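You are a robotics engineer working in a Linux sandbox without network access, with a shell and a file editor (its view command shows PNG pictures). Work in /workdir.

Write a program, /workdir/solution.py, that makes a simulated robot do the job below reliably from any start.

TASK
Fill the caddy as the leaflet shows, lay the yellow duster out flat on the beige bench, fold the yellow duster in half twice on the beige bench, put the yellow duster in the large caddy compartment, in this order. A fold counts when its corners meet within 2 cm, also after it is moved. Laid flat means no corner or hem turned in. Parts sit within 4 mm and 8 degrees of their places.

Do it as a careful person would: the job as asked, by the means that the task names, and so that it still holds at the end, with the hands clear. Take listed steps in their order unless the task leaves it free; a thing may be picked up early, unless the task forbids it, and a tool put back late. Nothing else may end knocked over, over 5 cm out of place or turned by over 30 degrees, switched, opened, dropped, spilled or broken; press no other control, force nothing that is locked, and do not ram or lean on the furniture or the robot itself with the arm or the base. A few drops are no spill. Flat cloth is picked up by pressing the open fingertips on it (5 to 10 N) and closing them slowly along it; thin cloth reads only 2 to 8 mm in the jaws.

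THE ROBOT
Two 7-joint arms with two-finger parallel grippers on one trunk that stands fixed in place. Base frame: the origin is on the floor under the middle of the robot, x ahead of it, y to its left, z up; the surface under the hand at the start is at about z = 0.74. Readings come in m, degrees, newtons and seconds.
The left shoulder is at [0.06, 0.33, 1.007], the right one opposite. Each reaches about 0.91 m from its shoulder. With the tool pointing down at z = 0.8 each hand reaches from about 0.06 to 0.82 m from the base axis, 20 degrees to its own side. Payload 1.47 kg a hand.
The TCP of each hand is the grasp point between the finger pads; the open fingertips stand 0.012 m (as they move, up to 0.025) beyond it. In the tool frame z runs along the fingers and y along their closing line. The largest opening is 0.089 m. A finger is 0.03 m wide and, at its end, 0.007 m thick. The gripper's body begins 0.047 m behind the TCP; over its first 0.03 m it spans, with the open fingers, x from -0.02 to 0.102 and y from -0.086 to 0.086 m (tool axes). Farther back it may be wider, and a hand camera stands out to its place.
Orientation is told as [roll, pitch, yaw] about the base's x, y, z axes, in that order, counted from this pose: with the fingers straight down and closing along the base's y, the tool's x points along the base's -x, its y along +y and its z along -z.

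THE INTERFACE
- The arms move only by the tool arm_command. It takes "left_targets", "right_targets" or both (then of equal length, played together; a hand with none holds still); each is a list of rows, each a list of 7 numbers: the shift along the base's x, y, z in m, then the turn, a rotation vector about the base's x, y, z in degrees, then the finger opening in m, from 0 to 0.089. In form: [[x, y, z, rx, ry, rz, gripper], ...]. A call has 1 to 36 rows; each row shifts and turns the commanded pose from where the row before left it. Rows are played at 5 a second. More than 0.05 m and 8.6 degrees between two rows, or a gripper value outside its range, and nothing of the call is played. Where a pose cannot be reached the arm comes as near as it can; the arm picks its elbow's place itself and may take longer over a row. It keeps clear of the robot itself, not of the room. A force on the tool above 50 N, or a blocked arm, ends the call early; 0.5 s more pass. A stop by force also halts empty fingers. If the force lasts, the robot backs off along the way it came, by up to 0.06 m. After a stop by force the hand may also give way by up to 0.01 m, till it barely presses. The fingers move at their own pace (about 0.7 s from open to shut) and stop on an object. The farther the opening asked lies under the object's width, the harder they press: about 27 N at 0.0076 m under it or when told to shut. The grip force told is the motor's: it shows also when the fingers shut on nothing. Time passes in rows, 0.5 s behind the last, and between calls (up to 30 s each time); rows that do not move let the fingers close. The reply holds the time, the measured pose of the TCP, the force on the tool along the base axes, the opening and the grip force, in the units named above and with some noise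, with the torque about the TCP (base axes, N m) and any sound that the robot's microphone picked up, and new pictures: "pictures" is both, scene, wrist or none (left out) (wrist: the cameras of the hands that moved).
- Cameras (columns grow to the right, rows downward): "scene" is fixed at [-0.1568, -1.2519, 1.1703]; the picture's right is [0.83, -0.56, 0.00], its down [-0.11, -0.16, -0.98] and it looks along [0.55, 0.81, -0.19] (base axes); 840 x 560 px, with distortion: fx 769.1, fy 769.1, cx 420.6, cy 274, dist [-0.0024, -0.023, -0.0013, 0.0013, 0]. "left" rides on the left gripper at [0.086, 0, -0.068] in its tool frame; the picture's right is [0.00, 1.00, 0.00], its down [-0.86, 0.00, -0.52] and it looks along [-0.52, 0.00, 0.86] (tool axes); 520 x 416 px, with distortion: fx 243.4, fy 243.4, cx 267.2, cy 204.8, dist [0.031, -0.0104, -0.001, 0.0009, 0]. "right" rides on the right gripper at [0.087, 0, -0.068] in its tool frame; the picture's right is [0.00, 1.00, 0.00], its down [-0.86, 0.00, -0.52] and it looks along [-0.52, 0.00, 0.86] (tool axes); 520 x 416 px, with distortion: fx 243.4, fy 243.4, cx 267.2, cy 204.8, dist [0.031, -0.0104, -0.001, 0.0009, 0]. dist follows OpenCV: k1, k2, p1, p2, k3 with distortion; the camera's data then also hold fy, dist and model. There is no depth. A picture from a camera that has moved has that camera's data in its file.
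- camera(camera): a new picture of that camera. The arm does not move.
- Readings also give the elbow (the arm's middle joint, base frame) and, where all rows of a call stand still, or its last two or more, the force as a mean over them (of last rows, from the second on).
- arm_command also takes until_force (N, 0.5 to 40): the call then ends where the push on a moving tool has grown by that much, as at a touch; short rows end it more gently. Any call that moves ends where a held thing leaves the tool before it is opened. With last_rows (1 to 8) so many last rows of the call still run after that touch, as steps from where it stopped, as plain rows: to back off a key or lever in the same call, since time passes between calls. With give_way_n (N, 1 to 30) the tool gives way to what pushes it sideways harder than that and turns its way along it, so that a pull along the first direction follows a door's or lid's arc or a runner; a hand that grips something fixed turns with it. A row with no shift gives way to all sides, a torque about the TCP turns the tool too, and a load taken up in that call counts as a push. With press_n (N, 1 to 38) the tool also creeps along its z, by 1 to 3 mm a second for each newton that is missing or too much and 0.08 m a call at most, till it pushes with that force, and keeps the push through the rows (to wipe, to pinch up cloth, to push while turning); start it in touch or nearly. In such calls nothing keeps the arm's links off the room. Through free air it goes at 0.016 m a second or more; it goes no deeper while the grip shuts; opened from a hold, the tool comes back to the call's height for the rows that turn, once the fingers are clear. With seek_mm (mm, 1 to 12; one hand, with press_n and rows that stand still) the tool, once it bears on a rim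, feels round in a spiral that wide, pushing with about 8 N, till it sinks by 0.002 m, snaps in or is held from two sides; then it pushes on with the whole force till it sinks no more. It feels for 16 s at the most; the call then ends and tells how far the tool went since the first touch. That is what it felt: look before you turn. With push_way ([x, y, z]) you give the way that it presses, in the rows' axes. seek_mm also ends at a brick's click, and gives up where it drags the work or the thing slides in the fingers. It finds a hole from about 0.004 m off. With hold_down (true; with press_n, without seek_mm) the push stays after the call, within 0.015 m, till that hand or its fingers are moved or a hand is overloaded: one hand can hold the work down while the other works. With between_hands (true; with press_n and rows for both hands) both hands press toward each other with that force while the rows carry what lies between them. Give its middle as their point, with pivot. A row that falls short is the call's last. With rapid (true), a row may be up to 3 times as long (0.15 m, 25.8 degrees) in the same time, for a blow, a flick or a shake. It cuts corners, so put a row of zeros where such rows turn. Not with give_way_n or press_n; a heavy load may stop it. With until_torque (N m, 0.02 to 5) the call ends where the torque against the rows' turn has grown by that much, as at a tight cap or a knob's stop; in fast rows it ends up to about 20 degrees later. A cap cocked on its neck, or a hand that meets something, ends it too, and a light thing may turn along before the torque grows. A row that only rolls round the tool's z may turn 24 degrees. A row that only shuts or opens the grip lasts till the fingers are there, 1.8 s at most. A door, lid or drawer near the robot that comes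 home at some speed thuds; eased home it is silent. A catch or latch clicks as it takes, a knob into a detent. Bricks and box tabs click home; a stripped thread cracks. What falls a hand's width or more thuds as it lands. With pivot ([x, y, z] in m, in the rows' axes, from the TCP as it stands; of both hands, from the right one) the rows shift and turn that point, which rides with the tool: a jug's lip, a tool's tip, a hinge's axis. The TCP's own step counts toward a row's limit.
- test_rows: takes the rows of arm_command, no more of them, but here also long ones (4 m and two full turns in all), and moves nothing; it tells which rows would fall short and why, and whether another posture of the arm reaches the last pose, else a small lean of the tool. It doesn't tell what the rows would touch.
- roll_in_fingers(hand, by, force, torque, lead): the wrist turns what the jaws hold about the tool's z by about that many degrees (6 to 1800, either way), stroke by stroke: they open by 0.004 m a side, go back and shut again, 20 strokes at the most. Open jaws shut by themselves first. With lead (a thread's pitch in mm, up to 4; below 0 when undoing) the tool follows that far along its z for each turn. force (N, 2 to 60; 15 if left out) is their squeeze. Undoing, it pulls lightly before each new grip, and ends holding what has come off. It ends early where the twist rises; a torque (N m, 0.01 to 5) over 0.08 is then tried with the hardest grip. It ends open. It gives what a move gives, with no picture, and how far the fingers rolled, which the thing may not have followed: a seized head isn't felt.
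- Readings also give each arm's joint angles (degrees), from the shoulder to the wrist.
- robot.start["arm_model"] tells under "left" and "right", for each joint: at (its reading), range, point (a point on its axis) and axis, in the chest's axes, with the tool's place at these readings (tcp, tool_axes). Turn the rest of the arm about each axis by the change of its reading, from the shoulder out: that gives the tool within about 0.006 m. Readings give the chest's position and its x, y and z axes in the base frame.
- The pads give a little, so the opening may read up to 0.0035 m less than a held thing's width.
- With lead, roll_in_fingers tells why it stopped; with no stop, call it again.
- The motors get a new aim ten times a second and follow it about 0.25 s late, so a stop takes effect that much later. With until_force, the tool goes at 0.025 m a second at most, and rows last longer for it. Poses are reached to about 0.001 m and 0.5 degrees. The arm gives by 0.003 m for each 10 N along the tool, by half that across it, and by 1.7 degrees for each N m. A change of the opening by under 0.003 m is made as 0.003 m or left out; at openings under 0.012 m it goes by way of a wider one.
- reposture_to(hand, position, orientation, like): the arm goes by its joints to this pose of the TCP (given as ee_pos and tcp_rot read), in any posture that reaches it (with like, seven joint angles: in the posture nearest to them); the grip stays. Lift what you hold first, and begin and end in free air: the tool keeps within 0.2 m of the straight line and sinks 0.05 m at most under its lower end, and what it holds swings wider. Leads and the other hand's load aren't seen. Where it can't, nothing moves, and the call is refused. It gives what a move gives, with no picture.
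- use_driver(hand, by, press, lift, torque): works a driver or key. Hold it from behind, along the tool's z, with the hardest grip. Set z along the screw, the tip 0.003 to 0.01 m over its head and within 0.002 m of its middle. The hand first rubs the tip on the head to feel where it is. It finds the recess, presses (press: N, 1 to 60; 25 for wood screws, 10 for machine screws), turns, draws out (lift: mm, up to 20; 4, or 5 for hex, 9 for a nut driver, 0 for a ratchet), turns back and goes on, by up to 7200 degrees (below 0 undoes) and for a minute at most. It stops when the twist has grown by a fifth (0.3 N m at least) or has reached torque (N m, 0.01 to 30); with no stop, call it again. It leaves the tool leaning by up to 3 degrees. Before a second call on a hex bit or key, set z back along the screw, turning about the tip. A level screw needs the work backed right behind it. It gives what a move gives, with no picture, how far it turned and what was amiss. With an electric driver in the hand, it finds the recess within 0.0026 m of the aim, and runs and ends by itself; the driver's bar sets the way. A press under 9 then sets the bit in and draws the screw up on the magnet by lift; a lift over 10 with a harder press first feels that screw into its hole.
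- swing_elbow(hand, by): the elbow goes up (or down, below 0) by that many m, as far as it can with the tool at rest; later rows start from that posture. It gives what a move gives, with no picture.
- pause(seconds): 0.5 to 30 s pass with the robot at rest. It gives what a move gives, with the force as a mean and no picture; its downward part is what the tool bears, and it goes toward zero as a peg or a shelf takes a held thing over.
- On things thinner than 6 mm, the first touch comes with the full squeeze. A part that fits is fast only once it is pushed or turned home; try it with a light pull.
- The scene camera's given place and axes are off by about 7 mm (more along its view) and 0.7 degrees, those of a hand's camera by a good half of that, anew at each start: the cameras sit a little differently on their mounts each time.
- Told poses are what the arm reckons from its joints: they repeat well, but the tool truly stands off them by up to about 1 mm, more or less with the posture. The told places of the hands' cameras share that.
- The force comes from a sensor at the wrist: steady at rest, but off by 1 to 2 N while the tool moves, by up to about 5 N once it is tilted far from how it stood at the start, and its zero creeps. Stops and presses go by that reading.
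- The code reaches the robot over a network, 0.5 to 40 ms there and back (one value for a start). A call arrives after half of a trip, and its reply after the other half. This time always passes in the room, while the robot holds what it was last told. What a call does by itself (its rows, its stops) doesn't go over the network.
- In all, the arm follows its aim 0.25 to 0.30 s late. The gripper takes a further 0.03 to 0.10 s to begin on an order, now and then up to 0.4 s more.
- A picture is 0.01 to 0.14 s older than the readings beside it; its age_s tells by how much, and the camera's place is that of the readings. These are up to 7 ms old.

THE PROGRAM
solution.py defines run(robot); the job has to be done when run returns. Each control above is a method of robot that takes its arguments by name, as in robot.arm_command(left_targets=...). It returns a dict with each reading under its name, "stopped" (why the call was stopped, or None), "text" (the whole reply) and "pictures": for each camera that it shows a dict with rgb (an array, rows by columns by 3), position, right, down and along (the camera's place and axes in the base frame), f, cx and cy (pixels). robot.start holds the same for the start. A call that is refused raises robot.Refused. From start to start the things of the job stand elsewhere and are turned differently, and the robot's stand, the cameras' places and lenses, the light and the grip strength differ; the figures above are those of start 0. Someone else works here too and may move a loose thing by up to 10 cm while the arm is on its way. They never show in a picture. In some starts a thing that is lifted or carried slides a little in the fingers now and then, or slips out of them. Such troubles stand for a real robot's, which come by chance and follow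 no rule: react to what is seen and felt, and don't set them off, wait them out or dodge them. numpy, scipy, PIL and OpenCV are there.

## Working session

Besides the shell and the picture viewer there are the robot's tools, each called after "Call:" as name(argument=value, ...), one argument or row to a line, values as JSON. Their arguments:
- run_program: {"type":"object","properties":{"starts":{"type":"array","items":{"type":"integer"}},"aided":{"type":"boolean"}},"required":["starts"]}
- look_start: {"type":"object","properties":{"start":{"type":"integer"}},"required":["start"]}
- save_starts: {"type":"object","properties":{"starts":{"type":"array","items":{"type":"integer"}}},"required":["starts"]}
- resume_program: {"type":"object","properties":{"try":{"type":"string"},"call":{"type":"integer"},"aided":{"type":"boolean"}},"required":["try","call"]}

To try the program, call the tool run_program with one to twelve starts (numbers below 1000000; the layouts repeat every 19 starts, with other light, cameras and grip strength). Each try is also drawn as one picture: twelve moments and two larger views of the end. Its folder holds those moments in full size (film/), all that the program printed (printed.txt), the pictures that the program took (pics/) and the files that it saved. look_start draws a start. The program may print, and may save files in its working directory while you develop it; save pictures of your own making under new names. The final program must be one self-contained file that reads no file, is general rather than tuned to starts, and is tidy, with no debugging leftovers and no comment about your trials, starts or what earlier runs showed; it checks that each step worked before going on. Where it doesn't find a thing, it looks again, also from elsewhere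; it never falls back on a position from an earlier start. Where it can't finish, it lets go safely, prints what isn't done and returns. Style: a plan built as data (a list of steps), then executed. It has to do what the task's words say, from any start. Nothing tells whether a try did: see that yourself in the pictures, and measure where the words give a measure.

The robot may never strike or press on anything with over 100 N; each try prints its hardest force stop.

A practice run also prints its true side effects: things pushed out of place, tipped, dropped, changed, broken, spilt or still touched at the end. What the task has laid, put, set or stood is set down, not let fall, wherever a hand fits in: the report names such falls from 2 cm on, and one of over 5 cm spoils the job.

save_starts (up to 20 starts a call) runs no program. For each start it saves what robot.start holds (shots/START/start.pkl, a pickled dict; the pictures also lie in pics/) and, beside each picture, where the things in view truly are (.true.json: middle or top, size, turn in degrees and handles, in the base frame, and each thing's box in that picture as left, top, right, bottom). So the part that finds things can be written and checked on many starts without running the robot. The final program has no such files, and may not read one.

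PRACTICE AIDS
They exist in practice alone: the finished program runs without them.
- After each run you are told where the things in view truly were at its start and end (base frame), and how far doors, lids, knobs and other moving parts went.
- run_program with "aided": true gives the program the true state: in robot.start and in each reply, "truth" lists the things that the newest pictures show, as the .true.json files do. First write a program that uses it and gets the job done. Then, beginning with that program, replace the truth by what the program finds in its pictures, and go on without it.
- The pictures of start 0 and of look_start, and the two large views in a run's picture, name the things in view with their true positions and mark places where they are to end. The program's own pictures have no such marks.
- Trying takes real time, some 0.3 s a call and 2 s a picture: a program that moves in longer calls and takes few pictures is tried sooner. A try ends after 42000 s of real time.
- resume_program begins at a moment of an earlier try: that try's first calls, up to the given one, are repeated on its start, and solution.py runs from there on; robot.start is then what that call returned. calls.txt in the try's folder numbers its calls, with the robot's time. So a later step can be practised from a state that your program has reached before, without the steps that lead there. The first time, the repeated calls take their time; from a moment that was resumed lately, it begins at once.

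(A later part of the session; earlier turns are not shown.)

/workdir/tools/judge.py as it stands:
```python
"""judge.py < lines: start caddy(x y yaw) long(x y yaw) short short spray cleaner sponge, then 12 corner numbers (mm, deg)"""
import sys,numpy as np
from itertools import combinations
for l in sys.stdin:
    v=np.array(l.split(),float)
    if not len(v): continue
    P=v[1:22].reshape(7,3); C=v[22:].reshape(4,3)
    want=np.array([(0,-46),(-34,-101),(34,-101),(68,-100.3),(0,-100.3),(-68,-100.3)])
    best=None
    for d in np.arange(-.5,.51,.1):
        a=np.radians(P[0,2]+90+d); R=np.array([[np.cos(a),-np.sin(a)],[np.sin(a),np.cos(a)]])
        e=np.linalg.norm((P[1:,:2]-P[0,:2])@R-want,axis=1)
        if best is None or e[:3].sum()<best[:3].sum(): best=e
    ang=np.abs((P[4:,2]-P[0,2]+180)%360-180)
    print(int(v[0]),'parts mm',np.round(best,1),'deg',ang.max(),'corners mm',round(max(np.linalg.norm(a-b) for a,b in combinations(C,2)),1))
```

Call:
run_program(
  starts=[570,571,572,573,574,575,576,577,578,579],
)

```text
start 570: the program ran to its end; ended at 1992 s after 1031 calls; force stops 0; side effects: none; picture: runs/096_start570/film.png
truly, at the start (base frame, m): caddy middle [0.663, 0.256, 0.765], turned -90.0 degrees; long divider middle [0.494, 0.26, 0.765], turned -90.0 degrees; short divider middle [0.529, 0.326, 0.765], turned -90.0 degrees; short divider middle [0.529, 0.194, 0.765], turned -90.0 degrees; glass spray bottle middle [0.418, 0.305, 0.816], turned 104.0 degrees; cream cleaner bottle middle [0.545, 0.462, 0.811], turned -123.0 degrees; pink sponge middle [0.414, 0.115, 0.77], turned 27.0 degrees; yellow duster middle [0.604, -0.171, 0.756], its own corners [[0.657, -0.09, 0.742], [0.719, -0.166, 0.741], [0.494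, -0.203, 0.741], [0.604, -0.07, 0.745]], 33% lying open; beige bench top [0.68, -0.43, 0.74], turned -90.0 degrees; large caddy compartment top [0.663, 0.31, 0.743], turned -90.0 degrees
truly, at the end (base frame, m): caddy middle [0.665, 0.256, 0.765], turned -90.0 degrees; long divider middle [0.665, 0.21, 0.766], turned 0.0 degrees; short divider middle [0.631, 0.156, 0.766], turned -90.0 degrees; short divider middle [0.699, 0.155, 0.766], turned -90.0 degrees; glass spray bottle middle [0.734, 0.156, 0.82], turned -91.0 degrees; cream cleaner bottle middle [0.666, 0.157, 0.815], turned -93.0 degrees; pink sponge middle [0.598, 0.157, 0.774], turned -90.0 degrees; yellow duster middle [0.668, 0.314, 0.748], its own corners [[0.592, 0.383, 0.745], [0.596, 0.38, 0.755], [0.596, 0.388, 0.754], [0.593, 0.379, 0.753]], 27% lying open; beige bench top [0.68, -0.43, 0.74], turned -90.0 degrees; large caddy compartment top [0.665, 0.31, 0.743], turned -90.0 degrees
Could not put the duster in the large compartment: the duster's corners do not meet.
Could not fold the duster in half again: the left hand cannot reach [ 0.56 -0.16  0.9 ].
Could not fold the duster in half again: the left hand cannot reach [ 0.56 -0.16  0.9 ].
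The job is done.

start 571: the program ran to its end; ended at 863 s after 522 calls; force stops 0; side effects: none; picture: runs/096_start571/film.png
truly, at the start (base frame, m): caddy middle [0.52, 0.41, 0.765], turned -90.0 degrees; long divider middle [0.344, 0.41, 0.765], turned -90.0 degrees; short divider middle [0.379, 0.476, 0.765], turned -90.0 degrees; short divider middle [0.379, 0.344, 0.765], turned -90.0 degrees; glass spray bottle middle [0.267, 0.348, 0.816], turned -33.0 degrees; cream cleaner bottle middle [0.355, 0.6, 0.811], turned -24.0 degrees; pink sponge middle [0.293, 0.475, 0.77], turned -78.0 degrees; yellow duster middle [0.482, -0.068, 0.754], its own corners [[0.515, 0.018, 0.741], [0.594, -0.031, 0.745], [0.425, -0.22, 0.741], [0.361, 0.004, 0.741]], 40% lying open; beige bench top [0.53, -0.28, 0.74], turned -90.0 degrees; large caddy compartment top [0.52, 0.464, 0.743], turned -90.0 degrees
truly, at the end (base frame, m): caddy middle [0.522, 0.407, 0.765], turned -90.0 degrees; long divider middle [0.523, 0.361, 0.766], turned -179.0 degrees; short divider middle [0.489, 0.306, 0.766], turned -90.0 degrees; short divider middle [0.556, 0.306, 0.766], turned 90.0 degrees; glass spray bottle middle [0.591, 0.306, 0.82], turned -91.0 degrees; cream cleaner bottle middle [0.523, 0.306, 0.815], turned -92.0 degrees; pink sponge middle [0.455, 0.304, 0.774], turned -90.0 degrees; yellow duster middle [0.522, 0.465, 0.748], its own corners [[0.443, 0.531, 0.745], [0.449, 0.526, 0.753], [0.447, 0.533, 0.751], [0.445, 0.529, 0.751]], 27% lying open; beige bench top [0.53, -0.28, 0.74], turned -90.0 degrees; large caddy compartment top [0.522, 0.461, 0.743], turned -90.0 degrees; leaflet middle [0.734, 0.41, 0.873], turned -90.0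 degrees
The job is done.

start 572: the program ran to its end; ended at 819 s after 498 calls; force stops 0; side effects: none; picture: runs/096_start572/film.png
truly, at the start (base frame, m): caddy middle [0.67, 0.46, 0.765], turned -90.0 degrees; long divider middle [0.494, 0.46, 0.765], turned -90.0 degrees; short divider middle [0.529, 0.526, 0.765], turned -90.0 degrees; short divider middle [0.529, 0.394, 0.765], turned -90.0 degrees; glass spray bottle middle [0.426, 0.305, 0.816], turned 151.0 degrees; cream cleaner bottle middle [0.434, 0.617, 0.811], turned 155.0 degrees; pink sponge middle [0.424, 0.471, 0.77], turned -117.0 degrees; yellow duster middle [0.633, 0.038, 0.753], its own corners [[0.687, 0.105, 0.741], [0.752, 0.04, 0.741], [0.507, 0.006, 0.741], [0.592, 0.151, 0.741]], 39% lying open; beige bench top [0.68, -0.23, 0.74], turned -90.0 degrees; large caddy compartment top [0.67, 0.514, 0.743], turned -90.0 degrees
truly, at the end (base frame, m): caddy middle [0.669, 0.461, 0.765], turned -90.0 degrees; long divider middle [0.67, 0.415, 0.766], turned -180.0 degrees; short divider middle [0.636, 0.36, 0.766], turned -90.0 degrees; short divider middle [0.703, 0.36, 0.766], turned -90.0 degrees; glass spray bottle middle [0.738, 0.362, 0.82], turned -87.0 degrees; cream cleaner bottle middle [0.669, 0.36, 0.815], turned -91.0 degrees; pink sponge middle [0.602, 0.359, 0.774], turned -90.0 degrees; yellow duster middle [0.668, 0.52, 0.748], its own corners [[0.59, 0.581, 0.745], [0.591, 0.582, 0.747], [0.593, 0.59, 0.747], [0.598, 0.585, 0.754]], 27% lying open; beige bench top [0.68, -0.23, 0.74], turned -90.0 degrees; large caddy compartment top [0.669, 0.515, 0.743], turned -90.0 degrees
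The job is done.

start 573: the program ran to its end; ended at 737 s after 451 calls; force stops 0; side effects: none; picture: runs/096_start573/film.png
truly, at the start (base frame, m): caddy middle [0.561, 0.49, 0.765], turned -89.0 degrees; long divider middle [0.394, 0.46, 0.765], turned -90.0 degrees; short divider middle [0.429, 0.526, 0.765], turned -90.0 degrees; short divider middle [0.429, 0.394, 0.765], turned -90.0 degrees; glass spray bottle middle [0.333, 0.311, 0.816], turned -95.0 degrees; cream cleaner bottle middle [0.34, 0.668, 0.811], turned 144.0 degrees; pink sponge middle [0.332, 0.466, 0.77], turned -115.0 degrees; yellow duster middle [0.487, 0.067, 0.755], its own corners [[0.545, 0.135, 0.741], [0.602, 0.048, 0.741], [0.378, 0.067, 0.741], [0.434, 0.191, 0.741]], 37% lying open; beige bench top [0.58, -0.23, 0.74], turned -90.0 degrees; large caddy compartment top [0.56, 0.544, 0.743], turned -89.0 degrees
truly, at the end (base frame, m): caddy middle [0.562, 0.49, 0.765], turned -89.0 degrees; long divider middle [0.563, 0.444, 0.766], turned -179.0 degrees; short divider middle [0.53, 0.388, 0.766], turned -89.0 degrees; short divider middle [0.598, 0.39, 0.766], turned -89.0 degrees; glass spray bottle middle [0.632, 0.392, 0.82], turned -92.0 degrees; cream cleaner bottle middle [0.565, 0.39, 0.815], turned -87.0 degrees; pink sponge middle [0.497, 0.387, 0.774], turned -88.0 degrees; yellow duster middle [0.564, 0.547, 0.748], its own corners [[0.494, 0.617, 0.749], [0.495, 0.618, 0.748], [0.492, 0.615, 0.746], [0.491, 0.613, 0.745]], 27% lying open; beige bench top [0.58, -0.23, 0.74], turned -90.0 degrees; large caddy compartment top [0.561, 0.544, 0.743], turned -89.0 degrees
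The job is done.

start 574: the program ran to its end; ended at 882 s after 522 calls; force stops 0; side effects: none; picture: runs/096_start574/film.png
truly, at the start (base frame, m): caddy middle [0.615, 0.353, 0.765], turned -89.0 degrees; long divider middle [0.444, 0.36, 0.765], turned -90.0 degrees; short divider middle [0.479, 0.426, 0.765], turned -90.0 degrees; short divider middle [0.479, 0.294, 0.765], turned -90.0 degrees; glass spray bottle middle [0.37, 0.515, 0.816], turned 87.0 degrees; cream cleaner bottle middle [0.391, 0.382, 0.811], turned -74.0 degrees; pink sponge middle [0.375, 0.137, 0.77], turned 70.0 degrees; yellow duster middle [0.549, -0.036, 0.756], its own corners [[0.595, 0.041, 0.746], [0.668, -0.039, 0.741], [0.437, -0.073, 0.742], [0.49, 0.057, 0.741]], 34% lying open; beige bench top [0.63, -0.33, 0.74], turned -90.0 degrees; large caddy compartment top [0.614, 0.407, 0.743], turned -89.0 degrees; leaflet middle [0.834, 0.36, 0.873], turned -90.0 degrees
truly, at the end (base frame, m): caddy middle [0.614, 0.351, 0.765], turned -89.0 degrees; long divider middle [0.615, 0.304, 0.766], turned 1.0 degrees; short divider middle [0.581, 0.249, 0.766], turned 91.0 degrees; short divider middle [0.649, 0.25, 0.766], turned -89.0 degrees; glass spray bottle middle [0.684, 0.247, 0.82], turned -89.0 degrees; cream cleaner bottle middle [0.615, 0.251, 0.815], turned -90.0 degrees; pink sponge middle [0.547, 0.249, 0.774], turned -89.0 degrees; yellow duster middle [0.617, 0.407, 0.748], its own corners [[0.544, 0.474, 0.745], [0.546, 0.473, 0.753], [0.546, 0.48, 0.749], [0.542, 0.471, 0.746]], 27% lying open; beige bench top [0.63, -0.33, 0.74], turned -90.0 degrees; large caddy compartment top [0.614, 0.405, 0.743], turned -89.0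 degrees
The job is done.

start 575: the program ran to its end; ended at 1117 s after 668 calls; force stops 0; side effects: none; picture: runs/096_start575/film.png
truly, at the start (base frame, m): caddy middle [0.708, 0.44, 0.765], turned -89.0 degrees; long divider middle [0.544, 0.41, 0.765], turned -90.0 degrees; short divider middle [0.579, 0.476, 0.765], turned -90.0 degrees; short divider middle [0.579, 0.344, 0.765], turned -90.0 degrees; glass spray bottle middle [0.477, 0.217, 0.816], turned 55.0 degrees; cream cleaner bottle middle [0.463, 0.535, 0.811], turned -171.0 degrees; pink sponge middle [0.485, 0.324, 0.77], turned -73.0 degrees; yellow duster middle [0.657, -0.018, 0.756], its own corners [[0.739, 0.042, 0.741], [0.768, -0.059, 0.741], [0.52, -0.044, 0.741], [0.643, 0.101, 0.741]], 40% lying open; beige bench top [0.73, -0.28, 0.74], turned -90.0 degrees; large caddy compartment top [0.708, 0.494, 0.743], turned -89.0 degrees
truly, at the end (base frame, m): caddy middle [0.707, 0.442, 0.765], turned -89.0 degrees; long divider middle [0.708, 0.396, 0.766], turned 1.0 degrees; short divider middle [0.675, 0.341, 0.766], turned 91.0 degrees; short divider middle [0.743, 0.342, 0.766], turned -89.0 degrees; glass spray bottle middle [0.776, 0.342, 0.82], turned -89.0 degrees; cream cleaner bottle middle [0.708, 0.343, 0.815], turned -89.0 degrees; pink sponge middle [0.641, 0.34, 0.774], turned -89.0 degrees; yellow duster middle [0.7, 0.499, 0.748], its own corners [[0.621, 0.564, 0.745], [0.625, 0.558, 0.752], [0.624, 0.561, 0.747], [0.624, 0.558, 0.747]], 27% lying open; beige bench top [0.73, -0.28, 0.74], turned -90.0 degrees; large caddy compartment top [0.706, 0.496, 0.743], turned -89.0 degrees
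Looking again: the long divider is not in the hand.
Looking again: the cream cleaner does not stand where it was put.
The job is done.

start 576: the program ran to its end; ended at 787 s after 499 calls; force stops 0; side effects: none; picture: runs/096_start576/film.png
truly, at the start (base frame, m): caddy middle [0.516, 0.277, 0.765], turned -91.0 degrees; long divider middle [0.344, 0.31, 0.765], turned -90.0 degrees; short divider middle [0.379, 0.376, 0.765], turned -90.0 degrees; short divider middle [0.379, 0.244, 0.765], turned -90.0 degrees; glass spray bottle middle [0.266, 0.065, 0.816], turned 151.0 degrees; cream cleaner bottle middle [0.266, 0.286, 0.811], turned 172.0 degrees; pink sponge middle [0.302, 0.515, 0.77], turned 37.0 degrees; yellow duster middle [0.484, -0.109, 0.755], its own corners [[0.541, -0.049, 0.743], [0.599, -0.139, 0.741], [0.389, -0.112, 0.741], [0.429, 0.029, 0.741]], 41% lying open; beige bench top [0.53, -0.38, 0.74], turned -90.0 degrees; large caddy compartment top [0.516, 0.331, 0.743], turned -91.0 degrees; leaflet middle [0.734, 0.31, 0.873], turned -90.0 degrees
truly, at the end (base frame, m): caddy middle [0.515, 0.276, 0.765], turned -91.0 degrees; long divider middle [0.515, 0.23, 0.766], turned 179.0 degrees; short divider middle [0.48, 0.175, 0.766], turned 89.0 degrees; short divider middle [0.548, 0.174, 0.766], turned -91.0 degrees; glass spray bottle middle [0.581, 0.175, 0.82], turned -92.0 degrees; cream cleaner bottle middle [0.515, 0.175, 0.815], turned -92.0 degrees; pink sponge middle [0.446, 0.176, 0.774], turned -91.0 degrees; yellow duster middle [0.519, 0.333, 0.748], its own corners [[0.447, 0.407, 0.746], [0.452, 0.406, 0.748], [0.45, 0.404, 0.75], [0.447, 0.401, 0.745]], 27% lying open;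 beige bench top [0.53, -0.38, 0.74], turned -90.0 degrees; large caddy compartment top [0.516, 0.33, 0.743], turned -91.0 degrees; leaflet middle [0.734, 0.31, 0.873], turned -90.0 degrees
Looking again: something is in the way of the left hand.
The job is done.

start 577: the program ran to its end; ended at 715 s after 444 calls; force stops 0; side effects: none; picture: runs/096_start577/film.png
truly, at the start (base frame, m): caddy middle [0.65, 0.412, 0.765], turned -89.0 degrees; long divider middle [0.494, 0.36, 0.765], turned -90.0 degrees; short divider middle [0.529, 0.426, 0.765], turned -90.0 degrees; short divider middle [0.529, 0.294, 0.765], turned -90.0 degrees; glass spray bottle middle [0.388, 0.131, 0.816], turned 117.0 degrees; cream cleaner bottle middle [0.429, 0.312, 0.811], turned -50.0 degrees; pink sponge middle [0.425, 0.469, 0.77], turned -73.0 degrees; yellow duster middle [0.572, -0.124, 0.754], its own corners [[0.629, -0.033, 0.742], [0.684, -0.114, 0.741], [0.456, -0.186, 0.741], [0.489, -0.023, 0.741]], 42% lying open; beige bench top [0.68, -0.33, 0.74], turned -90.0 degrees; large caddy compartment top [0.649, 0.466, 0.743], turned -89.0 degrees
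truly, at the end (base frame, m): caddy middle [0.657, 0.411, 0.765], turned -89.0 degrees; long divider middle [0.658, 0.365, 0.766], turned -179.0 degrees; short divider middle [0.625, 0.309, 0.766], turned 91.0 degrees; short divider middle [0.693, 0.31, 0.766], turned -89.0 degrees; glass spray bottle middle [0.727, 0.312, 0.82], turned -88.0 degrees; cream cleaner bottle middle [0.659, 0.312, 0.815], turned -90.0 degrees; pink sponge middle [0.592, 0.31, 0.774], turned -88.0 degrees; yellow duster middle [0.658, 0.467, 0.748], its own corners [[0.582, 0.536, 0.745], [0.585, 0.53, 0.751], [0.585, 0.537, 0.75], [0.584, 0.529, 0.747]], 26% lying open; beige bench top [0.68, -0.33, 0.74], turned -90.0 degrees; large caddy compartment top [0.656, 0.465, 0.743], turned -89.0 degrees
The job is done.

start 578: the program ran to its end; ended at 758 s after 446 calls; force stops 0; side effects: none; picture: runs/096_start578/film.png
truly, at the start (base frame, m): caddy middle [0.72, 0.41, 0.765], turned -90.0 degrees; long divider middle [0.544, 0.41, 0.765], turned -90.0 degrees; short divider middle [0.579, 0.476, 0.765], turned -90.0 degrees; short divider middle [0.579, 0.344, 0.765], turned -90.0 degrees; glass spray bottle middle [0.494, 0.251, 0.816], turned 73.0 degrees; cream cleaner bottle middle [0.464, 0.323, 0.811], turned 174.0 degrees; pink sponge middle [0.468, 0.408, 0.77], turned -100.0 degrees; yellow duster middle [0.698, 0.001, 0.756], its own corners [[0.752, 0.066, 0.741], [0.795, -0.027, 0.741], [0.556, -0.037, 0.741], [0.717, 0.089, 0.741]], 32% lying open; beige bench top [0.73, -0.28, 0.74], turned -90.0 degrees; large caddy compartment top [0.72, 0.464, 0.743], turned -90.0 degrees
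truly, at the end (base frame, m): caddy middle [0.719, 0.411, 0.765], turned -90.0 degrees; long divider middle [0.719, 0.366, 0.766], turned -180.0 degrees; short divider middle [0.685, 0.31, 0.766], turned 90.0 degrees; short divider middle [0.754, 0.31, 0.766], turned 91.0 degrees; glass spray bottle middle [0.788, 0.312, 0.82], turned -90.0 degrees; cream cleaner bottle middle [0.719, 0.311, 0.815], turned -89.0 degrees; pink sponge middle [0.651, 0.31, 0.774], turned -89.0 degrees; yellow duster middle [0.714, 0.471, 0.748], its own corners [[0.632, 0.535, 0.745], [0.637, 0.526, 0.752], [0.634, 0.531, 0.75], [0.634, 0.533, 0.747]], 27% lying open; beige bench top [0.73, -0.28, 0.74], turned -90.0 degrees; large caddy compartment top [0.719, 0.465, 0.743], turned -90.0 degrees
The job is done.

start 579: the program ran to its end; ended at 817 s after 481 calls; force stops 0; side effects: none; picture: runs/096_start579/film.png
truly, at the start (base frame, m): caddy middle [0.562, 0.346, 0.765], turned -89.0 degrees; long divider middle [0.394, 0.36, 0.765], turned -90.0 degrees; short divider middle [0.429, 0.426, 0.765], turned -90.0 degrees; short divider middle [0.429, 0.294, 0.765], turned -90.0 degrees; glass spray bottle middle [0.318, 0.144, 0.816], turned 154.0 degrees; cream cleaner bottle middle [0.401, 0.561, 0.811], turned 145.0 degrees; pink sponge middle [0.344, 0.295, 0.77], turned -81.0 degrees; yellow duster middle [0.504, -0.067, 0.756], its own corners [[0.578, -0.021, 0.741], [0.619, -0.115, 0.741], [0.399, -0.081, 0.741], [0.487, 0.032, 0.741]], 36% lying open; beige bench top [0.58, -0.33, 0.74], turned -90.0 degrees; large caddy compartment top [0.561, 0.4, 0.743], turned -89.0 degrees; leaflet middle [0.784, 0.345, 0.873], turned -91.0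 degrees
truly, at the end (base frame, m): caddy middle [0.562, 0.346, 0.765], turned -89.0 degrees; long divider middle [0.563, 0.3, 0.766], turned -179.0 degrees; short divider middle [0.53, 0.245, 0.766], turned 91.0 degrees; short divider middle [0.598, 0.246, 0.766], turned -89.0 degrees; glass spray bottle middle [0.631, 0.248, 0.82], turned -87.0 degrees; cream cleaner bottle middle [0.563, 0.247, 0.815], turned -88.0 degrees; pink sponge middle [0.496, 0.245, 0.774], turned -89.0 degrees; yellow duster middle [0.565, 0.404, 0.748], its own corners [[0.494, 0.474, 0.751], [0.497, 0.476, 0.751], [0.495, 0.472, 0.754], [0.495, 0.473, 0.745]], 27% lying open; beige bench top [0.58, -0.33, 0.74], turned -90.0 degrees; large caddy compartment top [0.561, 0.4, 0.743], turned -89.0 degrees
The job is done.
```

```bash
cd /workdir && python tools/judge.py <<'EOF'
570 665 256 -90 665 210 0 631 156 -90 699 155 -90 734 156 -91 666 157 -93 598 157 -90 592 383 745 596 380 755 596 388 754 593 379 753
571 522 407 -90 523 361 -179 489 306 -90 556 306 90 591 306 -91 523 306 -92 455 304 -90 443 531 745 449 526 753 447 533 751 445 529 751
572 669 461 -90 670 415 -180 636 360 -90 703 360 -90 738 362 -87 669 360 -91 602 359 -90 590 581 745 591 582 747 593 590 747 598 585 754
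573 562 490 -89 563 444 -179 530 388 -89 598 390 -89 632 392 -92 565 390 -87 497 387 -88 494 617 749 495 618 748 492 615 746 491 613 745
574 614 351 -89 615 304 1 581 249 91 649 250 -89 684 247 -89 615 251 -90 547 249 -89 544 474 745 546 473 753 546 480 749 542 471 746
575 707 442 -89 708 396 1 675 341 91 743 342 -89 776 342 -89 708 343 -89 641 340 -89 621 564 745 625 558 752 624 561 747 624 558 747
576 515 276 -91 515 230 179 480 175 89 548 174 -91 581 175 -92 515 175 -92 446 176 -91 447 407 746 452 406 748 450 404 750 447 401 745
577 657 411 -89 658 365 -179 625 309 91 693 310 -89 727 312 -88 659 312 -90 592 310 -88 582 536 745 585 530 751 585 537 750 584 529 747
578 719 411 -90 719 366 -180 685 310 90 754 310 91 788 312 -90 719 311 -89 651 310 -89 632 535 745 637 526 752 634 531 750 634 533 747
579 562 346 -89 563 300 -179 530 245 91 598 246 -89 631 248 -87 563 247 -88 496 245 -89 494 474 751 497 476 751 495 472 754 495 473 745
EOF
ls runs/096_start576 runs/096_start576/pics | head -20; head -5 runs/096_start576/calls.txt; grep -v "arm_command$\|camera$\|reposture_to$" runs/096_start576/calls.txt | cut -c1-220 | head -20; grep -v "arm_command$\|camera$\|reposture_to$" runs/096_start570/calls.txt | cut -c1-200 | grep -v "as much as was asked" | head; grep -l "in the way" runs/*/printed.txt
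```

```text
570 parts mm [0.  1.  0.  1.  1.6 1.6] deg 3.0 corners mm 11.2
571 parts mm [0.7 0.4 0.7 1.2 0.8 2.2] deg 2.0 corners mm 11.2
572 parts mm [0.7 0.4 0.7 0.9 1.  1.3] deg 3.0 corners mm 12.7
573 parts mm [0.  0.3 0.3 0.9 0.9 1.6] deg 3.0 corners mm 7.1
574 parts mm [1.1 0.7 0.4 4.5 0.3 1. ] deg 1.0 corners mm 10.3
575 parts mm [0.  0.7 0.3 1.6 1.7 0.3] deg 0.0 corners mm 10.0
576 parts mm [0.4 0.3 0.7 1.1 1.1 0.3] deg 1.0 corners mm 7.7
577 parts mm [0.  0.3 0.7 0.2 1.3 1.1] deg 1.0 corners mm 9.0
578 parts mm [1.  0.  1.  1.6 0.3 0.7] deg 1.0 corners mm 12.4
579 parts mm [0.  0.7 0.3 1.4 1.7 0.7] deg 2.0 corners mm 9.1
runs/096_start576:
calls.txt
film
film.png
pics
printed.txt
solution.py

runs/096_start576/pics:
000_left.json
000_left.png
000_right.json
000_right.png
000_scene.json
000_scene.png
005_left.json
005_left.png
006_left.json
006_left.png
010_left.json
1 3.0 s reposture_to
2 6.9 s reposture_to
3 7.7 s arm_command
4 7.7 s camera
5 8.2 s camera
runs/085_start418/printed.txt
runs/096_start576/printed.txt
```

View /workdir/runs/096_start570/film.png

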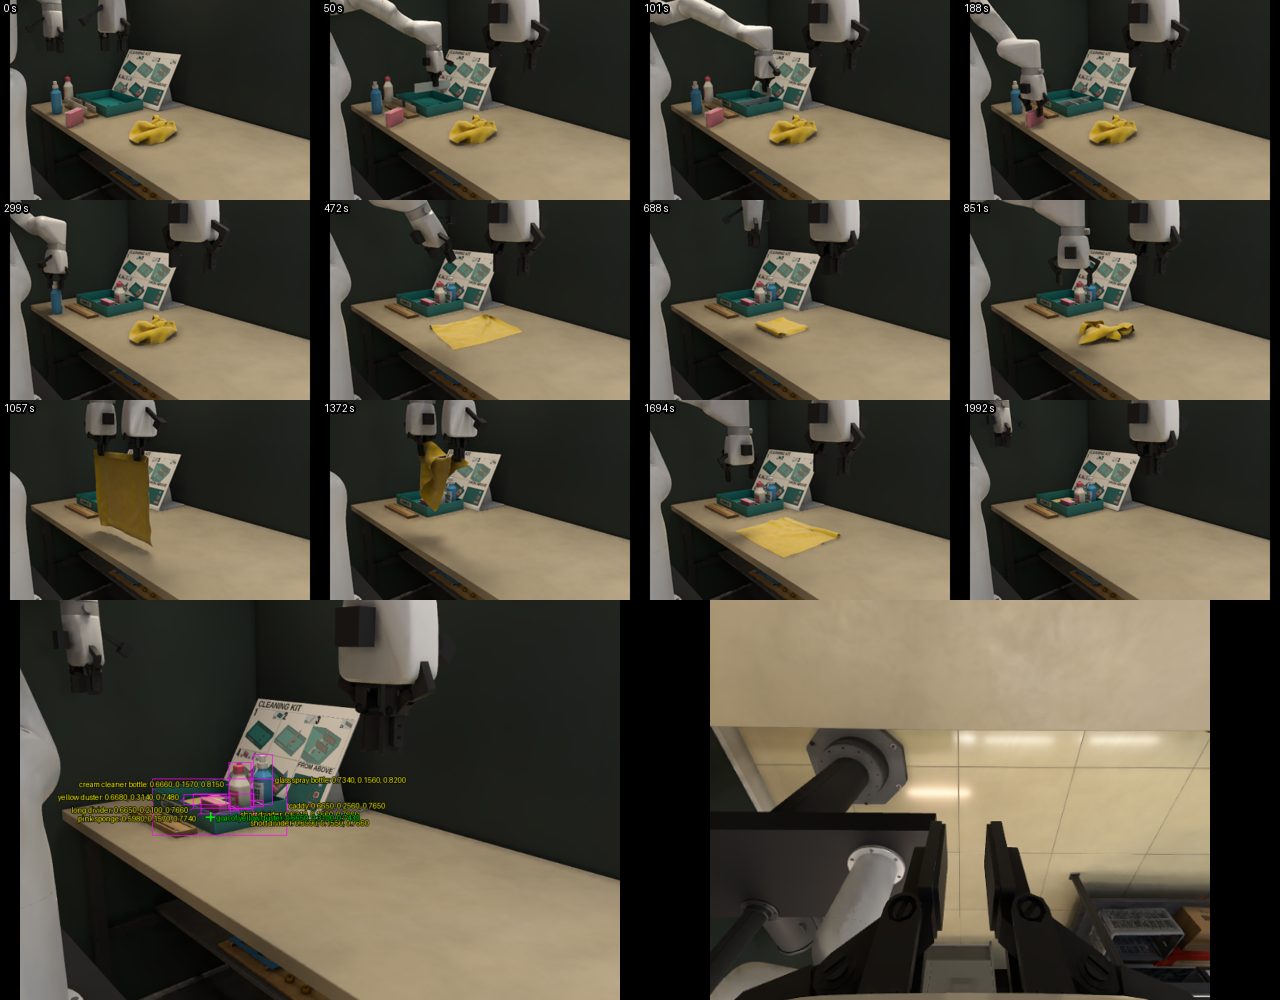

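```bash
cd /workdir && cat src/60_caddy.py | grep -v '#DEV'
```

```text
# ---------------------------------------------------------------- filling the caddy

SLOT_SIDEWAYS = (0.0008, -0.0008, 0.0016, -0.0016, 0.0025, -0.0025)
SLOT_LENGTHWISE = (0.0022, -0.0022, 0.0045, -0.0045, 0.0)
MEETING = Aim(vec(0.42, 0.02, 1.01), tool(-90, -45))


class Packer:
    """Moves the kit's parts with the left hand."""

    def __init__(self, hands, scene):
        self.hands = hands
        self.scene = scene
        self.shunned, self.doubted, self.drags = None, None, 0

    def fit(self, part):
        """Brings the part to its place in the caddy and checks it there."""
        scene, corrections = self.scene, 0
        for _ in range(24):
            missing, lie = self.missing_before(part), scene.fallen.get(part)
            try:
                if not lie and part not in scene.where:
                    scene.hunt(part)
                elif missing and not (lie and scene.in_caddy(lie.middle)):
                    self.fit(missing[0])
                elif lie:
                    self.rescue(part)
                elif not self.placed(part):
                    self.move(part)
                elif self.sits_right(part, corrections):
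                    return
                else:
                    corrections += 1
                    (self.correct if part in LOOSE and corrections % 4 else self.move)(part)
            except Lost as lost:
                print(f"Looking again: {lost}.")
                scene.forget(part)
        raise Trouble(f"the {part.name} is not in its place")

    def review(self):
        """Checks that the loose parts are still in their places, and puts right what is not."""
        self.hands.rise(LEFT)
        self.hands.grip([LEFT], OPEN)
        views = self.views_of(CLEANER)
        for part in [part for part in LOOSE if not (self.measure(part, views) and self.within(part, 0.003, 7))]:
            self.fit(part)

    def within(self, part, distance, angle):
        miss = self.scene.home(part).sees(self.scene.where[part])
        return norm(miss.centre) < distance and abs(wrap(miss.yaw, 180 if part in DIVIDERS else 360)) < angle

    def placed(self, part):
        return part in self.scene.where and self.within(part, 0.015, 25)

    def missing_before(self, part):
        return [earlier for earlier in KIT[:KIT.index(part)] if not self.placed(earlier)]

    def views_of(self, part):
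        """Pictures of a part's place in the caddy from three sides, by which the caddy is found anew."""
        target = at(self.scene.home(part).centre, BENCH + 0.06)
        out = self.hands.arm[LEFT].outward(target)
        views = self.scene.close_ups(target, (60 - out, 180, 300 - out))
        self.scene.find_caddy(views)
        return views

    def measure(self, part, views):
        """Measures how the part stands at about its last known place; tells whether it does."""
        scene = self.scene
        if not scene.follow(part, views, 8):
            return False
        pose = scene.where[part]
        if part.shape.round:
            yaw, strength = label_yaw(part.shape, scene.uncovered(views, pose.centre, part), pose)
            pose.yaw = yaw if strength > 0.2 else pose.yaw
        return True

    def sits_right(self, part, corrections):
        if not self.measure(part, self.views_of(part)):
            raise Lost(f"the {part.name} does not stand where it was put")
        ease = 1.5 if part in DIVIDERS else min(1 + 0.25 * corrections, 1.5)
        return self.within(part, 0.0022 * ease, 4.5 * ease)

    def choose(self, part):
        scene = self.scene
        return choose_grip(self.hands, part, scene.where[part], part.turned_to(scene.home(part)), scene.obstacles(part))

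    def move(self, part):
        """Takes a standing part and puts it in its place. One that cannot be taken so is treated as fallen."""
        hands, scene = self.hands, self.scene
        views = scene.read_label(part) if part.shape.round else []
        choice = self.choose(part)
        if choice is None:
            pose = scene.where.pop(part)
            scene.fallen[part] = Lie(pose.world(part.shape.middle), pose.axes, part.shape.middle)
            return
        grip, goal, lift = choice
        self.take(part, grip, lift, views)
        hands.travel(LEFT, *grip.on(goal, lift))
        self.put(part, grip, scene.caddy.sees(goal), lift)

    def take(self, part, grip, lift, views):
        """Takes a standing part, after looks on the way down; where they were wrong before, it goes by the search."""
        hands, scene = self.hands, self.scene
        planned = scene.where[part]
        found_again = self.doubted and norm(self.doubted.centre - planned.centre) < 0.003
        hands.come_down_to(LEFT, *grip.on(planned, 0.12))
        for up in (0.12, 0.05):
            hands.go(LEFT, Aim(*grip.on(scene.where[part], up)), Aim())
            view = hands.look(LEFT)
            if not scene.follow(part, [view]) or norm(scene.where[part].centre - planned.centre) > 0.008:
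                self.doubted = scene.where[part] = planned
                if not found_again:
                    raise Lost(f"the {part.name} is not where it was")
        if views:
            scene.follow(part, [view, *views])
        pose = scene.where[part]
        hands.grip([LEFT], grip.jaws.approach, 4)
        if part in DIVIDERS and room_for(grip, pose, scene.caddy.world(CADDY.body)) < 0.003:
            self.lower(grip, pose, [(0.023, 0.002)], 3.0)
            for opening in (0.024, 0.034, grip.jaws.approach):
                hands.grip([LEFT], opening)
        self.close_on(part, grip, pose)
        self.lift_off(part, grip, pose, lift)

    def close_on(self, part, grip, pose):
        if self.lower(grip, pose, [(0.0, 0.004)], 3.0) > 0.004:
            raise Lost(f"the fingers do not get down round the {part.name}")
        self.hands.grip([LEFT], grip.jaws.shut, 4)

    def lift_off(self, part, grip, pose, lift):
        """Lifts the part, unless it is so heavy that it must be taking something else along."""
        hands, start = self.hands, self.hands.aim[LEFT].place
        self.scene.forget(part)
        unloaded = min(hands.force(LEFT)[2], 0.0)
        hands.shift(LEFT, UP * 0.03, step=0.01)
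        if unloaded - hands.force(LEFT)[2] > (5.0 if part.shape.round else 2.0):
            hands.go(LEFT, Aim(start), step=0.005)
            hands.grip([LEFT], grip.jaws.approach)
            raise Lost(f"the {part.name} is stuck")
        hands.go(LEFT, Aim(*grip.on(pose, lift)))
        self.check_hold(part, grip)

    def check_hold(self, part, grip, hand=LEFT):
        if self.hands.holds(hand) and self.hands.width(hand) > grip.jaws.width + 0.008:
            self.hands.let_go(hand)
        if not self.hands.holds(hand):
            raise Lost(f"the {part.name} is not in the hand")

    def lower(self, grip, pose, stages, force):
        """Lowers the tool through the stages (height, step a row) until it touches; tells its height over the pose."""
        place, axes = grip.on(pose)
        heights = [self.hands.aim[LEFT].place[2] - place[2]]
        self.hands.go(LEFT, Aim(place + UP * heights[0], axes))
        for height, step in stages:
            heights += list(np.linspace(heights[-1], height, max(math.ceil((heights[-1] - height) / step), 0) + 1)[1:])
        self.hands.go(LEFT, *[Aim(place + UP * height) for height in heights], until_force=force)
        return self.hands.place(LEFT)[2] - place[2]

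    def slot_in(self, part, grip, inside):
        """Feels for the slot: first lengthwise past the caddy's rim, then sideways between the ribs."""
        hands, goal = self.hands, self.scene.caddy.then(inside)
        ribs = 0.043 if part is LONG else 0.021
        if part is not LONG:
            off_wall = self.scene.caddy.then(replace(inside, y=inside.y + 0.002))
            self.lower(grip, off_wall, [(0.04, 0.003), (0.034, 0.005)], 2.0)
        sideways, lengthwise, offset = list(SLOT_SIDEWAYS), list(SLOT_LENGTHWISE), Pose(0, 0, 0)
        while True:
            height = self.lower(grip, goal.then(offset), [(ribs + 0.007, 0.002), (ribs - 0.004, 0.0008)], 2.0)
            if not hands.reading["stopped"]:
                height = self.lower(grip, goal.then(offset), [(0.01, 0.003), (-0.005, 0.0015)], 4.0)
            self.check_hold(part, grip)
            if height < 0.012:
                return True
            hands.shift(LEFT, UP * max(ribs + 0.004 - height, 0.007 if height > 0.041 else 0.004))
            if height > max(ribs + 0.0025, 0.041) and lengthwise:
                offset.y = lengthwise.pop(0)
            elif sideways:
                offset.x = sideways.pop(0)
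            else:
                return False

    def sight_caddy(self, part, grip, inside, lift):
        """Finds the caddy anew from above the part's place, with the part in the hand."""
        hands = self.hands
        hands.go(LEFT, Aim(*grip.on(self.scene.caddy.then(inside), lift)), Aim())
        held = grip.holding(part.shape.body, hands.place(LEFT), hands.axes(LEFT))
        return self.scene.find_caddy([hands.look(LEFT).without([held])])

    def sink(self, part, grip, inside):
        """Lowers the part into its place; tells whether it got down there."""
        goal = self.scene.caddy.then(inside)
        self.hands.go(LEFT, Aim(*grip.on(goal, 0.09)), Aim(*grip.on(goal, 0.068)))
        self.check_hold(part, grip)
        if part in DIVIDERS:
            return self.slot_in(part, grip, inside)
        return self.lower(grip, goal, [(0.016, 0.005), (-0.005, 0.0015)], 2.0) < 0.035

    def put(self, part, grip, inside, lift):
        self.check_hold(part, grip)
        seen = any(self.sight_caddy(part, grip, inside, height) for height in (min(lift, 0.1), 0.15))
        if seen and self.sink(part, grip, inside):
            self.release(part, grip, self.scene.caddy.then(inside))
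        else:
            self.lift_off(part, grip, self.scene.caddy.then(inside), 0.12)
            self.set_aside(part, grip)

    def release(self, part, grip, goal):
        hands = self.hands
        self.check_hold(part, grip)
        hands.grip([LEFT], grip.jaws.width + (0.005 if part is PAD else 0.01))
        hands.shift(LEFT, UP * 0.04, step=0.02)
        hands.go(LEFT, Aim(*grip.on(goal, 0.12), OPEN))
        self.scene.where[part] = goal

    def correct(self, part):
        """Shifts a loose part that stands nearly right, without lifting it out."""
        choice = self.choose(part)
        if choice is None:
            return
        (grip, goal, _), start = choice, self.scene.where[part]
        self.hands.come_down_to(LEFT, *grip.on(start, 0.06))
        self.hands.grip([LEFT], grip.jaws.approach, 4)
        self.close_on(part, grip, start)
        self.hands.go(LEFT, Aim(*grip.on(start, 0.005)), Aim(*grip.on(goal, 0.005)), step=0.003, spin=4.0)
        self.lower(grip, goal, [(-0.005, 0.001)], 2.0)
        self.release(part, grip, goal)

    def rescue(self, part):
        """Brings a fallen part a move nearer to standing on a free spot."""
        lie, plans = self.scene.fallen[part], Rescue(self.hands, self.scene, part, self.shunned)
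        move, self.shunned = plans.first_move(lie), None
        if move is None:
            return self.make_room(part, lie, plans)
        grip, goal, lift = move
        self.shunned = grip.jaws
        if not self.reach_for(grip, lie, 0.007 * (grip.jaws is EDGES)):
            raise Lost(f"the fingers do not get down round the {part.name}")
        if self.hands.reading["stopped"]:
            growth = tip_length(grip.jaws.width) - tip_length(grip.jaws.approach)
            self.hands.shift(LEFT, (0.001 - growth) * self.hands.axes(LEFT)[:, 2])
        self.hands.grip([LEFT], grip.jaws.shut, 4)
        stance, upright = stance_of(part.shape, lie, 25)
        if stance == 0 and part in DIVIDERS:
            lie = replace(lie.shifted(UP * 0.002), axes=upright)
            self.hands.go(LEFT, Aim(*grip.on(lie)), step=0.003, spin=3.0)
        self.lift_off(part, grip, lie, lift or 0.09)
        self.shunned = None
        if goal is None:
            return self.put_from_edges(part, grip)
        self.hands.travel(LEFT, *grip.on(goal, lift))
        self.set_down(part, grip, goal)

    def make_room(self, part, lie, plans):
        """Draws a part to where it has more room, or takes out a divider that hems it in."""
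        scene, drag = self.scene, plans.freeing_drag(lie)
        hemmed_in = part in DIVIDERS and scene.in_caddy(lie.middle) and scene.caddy.local(lie.middle)[1] < LONG.home.y
        for neighbour in filter(self.placed, DIVIDERS[::-1]) if hemmed_in and not drag else ():
            choice = self.choose(neighbour)
            if choice:
                self.take(neighbour, choice[0], choice[2], [])
                return self.set_aside(neighbour, choice[0])
        drag, self.drags = drag or plans.roomiest_drag(lie), self.drags + 1
        if drag is None or self.drags > 8:
            raise Trouble(f"the {part.name} lies where it cannot be taken")
        self.drag(part, lie, *drag)

    def reach_for(self, grip, lie, beyond):
        """Goes to the grip along the tool's axis, and so much beyond, or to a touch; tells whether it got near."""
        hands, (place, axes) = self.hands, grip.on(lie)
        hands.rise(LEFT)
        hands.grip([LEFT], grip.jaws.approach, 4)
        hands.come_down_to(LEFT, place - 0.05 * axes[:, 2], axes)
        ways = np.concatenate([np.arange(-0.046, -0.015, 0.004), np.linspace(-0.015, beyond, 20)])
        hands.go(LEFT, *[Aim(place + way * axes[:, 2]) for way in ways], until_force=2.5)
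        short = (place - hands.place(LEFT)) @ axes[:, 2]
        if short > 0.009:
            hands.go(LEFT, Aim(place - 0.05 * axes[:, 2]), step=0.01)
        return short <= 0.009

    def drag(self, part, lie, touch, shift):
        """Draws a part along with the shut fingertips. Where a divider sticks, its edges are not to be tried."""
        hands = self.hands
        if self.reach_for(touch, lie, 0.022):
            hands.shift(LEFT, shift, step=0.004, press_n=2.0, push_way=[0, 0, -1])
            hands.shift(LEFT, UP * 0.04, step=0.01)
        hands.rise(LEFT)
        hands.grip([LEFT], OPEN)
        self.scene.study(part, lie.middle + shift)
        if part in self.scene.fallen and norm(self.scene.fallen[part].middle - lie.middle) < 0.004:
            self.shunned = EDGES

    def put_from_edges(self, part, edges):
        """Brings a divider that is held by its edges to its place, or sets it aside if its turn has not come."""
        home = self.scene.home(part)
        choice = choose_grip(self.hands, part, home, [home], self.scene.obstacles(part),
                             lambda grip: overhangs(part.shape, grip)[1] > 0.057)
        if choice is None:
            raise Trouble(f"the place of the {part.name} cannot be reached")
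        faces, _, lift = choice
        self.hand_over(part, edges, faces)
        if self.missing_before(part):
            return self.set_aside(part, faces)
        self.hands.come_down_to(LEFT, *faces.on(home, lift))
        self.put(part, faces, part.home, lift)

    def hand_over(self, part, edges, faces):
        """The right hand takes a divider by its end and turns it cut corners down, and the left changes its grip."""
        hands, shape, (toward, _, deeper) = self.hands, part.shape, MEETING.axes.T
        near_end, far_end = (MEETING.place + way * shape.body[:, 1].max() * toward for way in (1, -1))
        hold, flat = far_end - (tip_length(FACES.width) - 0.018) * toward, turn(toward * -90) @ tool(90, -45)
        hands.come_down_to(LEFT, *edges.on(Lie(MEETING.place, MEETING.axes @ np.round(edges.axes).T, shape.middle)))
        self.check_hold(part, edges)
        try:
            hands.grip([RIGHT], 0.04)
            hands.come_down_to(RIGHT, hold - 0.06 * toward, flat)
            hands.go(RIGHT, Aim(hold), step=0.004, until_force=3.0)
            hands.grip([RIGHT], 0.0, 4)
            self.check_hold(part, faces, RIGHT)
            hands.grip([LEFT], EDGES.approach + 0.006)
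            hands.shift(LEFT, -0.05 * hands.axes(LEFT)[:, 2], step=0.015)
            hands.go(LEFT, Aim(near_end - 0.05 * toward - 0.07 * deeper, MEETING.axes), Aim())
            beyond, side = read_end(hands.look(LEFT), near_end, MEETING.axes)
            upright = MEETING.axes @ tool(yaw_and_lean(faces.axes)[0]).T
            place, axes = faces.on(Lie(MEETING.place + beyond * toward, upright, shape.middle))
            hands.move({RIGHT: [Aim(hold, turn(toward * 90 * side) @ flat)],
                        LEFT: [Aim(place - 0.05 * axes[:, 2], axes, 0.03)]})
            hands.go(LEFT, Aim(place), step=0.004, until_force=3.0)
            hands.grip([LEFT], 0.0, 4)
            if hands.holds(LEFT):
                hands.grip([RIGHT], 0.03)
            hands.shift(RIGHT, -0.07 * toward, step=0.015)
        finally:
            hands.let_go(RIGHT)
            hands.park(RIGHT)
        self.check_hold(part, faces)

    def set_aside(self, part, grip):
        """Stands the part in the hand on a free spot, to be taken anew from there."""
        goal = Rescue(self.hands, self.scene, part).stand_for(grip)
        self.hands.come_down_to(LEFT, *grip.on(goal, 0.09))
        self.set_down(part, grip, goal)

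    def set_down(self, part, grip, goal):
        """Sets the part down on a free spot. A divider first settles on its edge between the loosened fingers."""
        hands = self.hands
        self.check_hold(part, grip)
        self.lower(grip, goal, [(0.03, 0.005), (-0.015, 0.0015)], 2.0)
        self.check_hold(part, grip)
        for opening in (0.007, 0.0, 0.007) if part in DIVIDERS else ():
            hands.grip([LEFT], opening)
        hands.grip([LEFT], grip.jaws.approach, 4)
        hands.shift(LEFT, -0.05 * hands.axes(LEFT)[:, 2], step=0.01)
        hands.rise(LEFT)
        hands.grip([LEFT], OPEN)
        self.scene.study(part, goal.middle)
```

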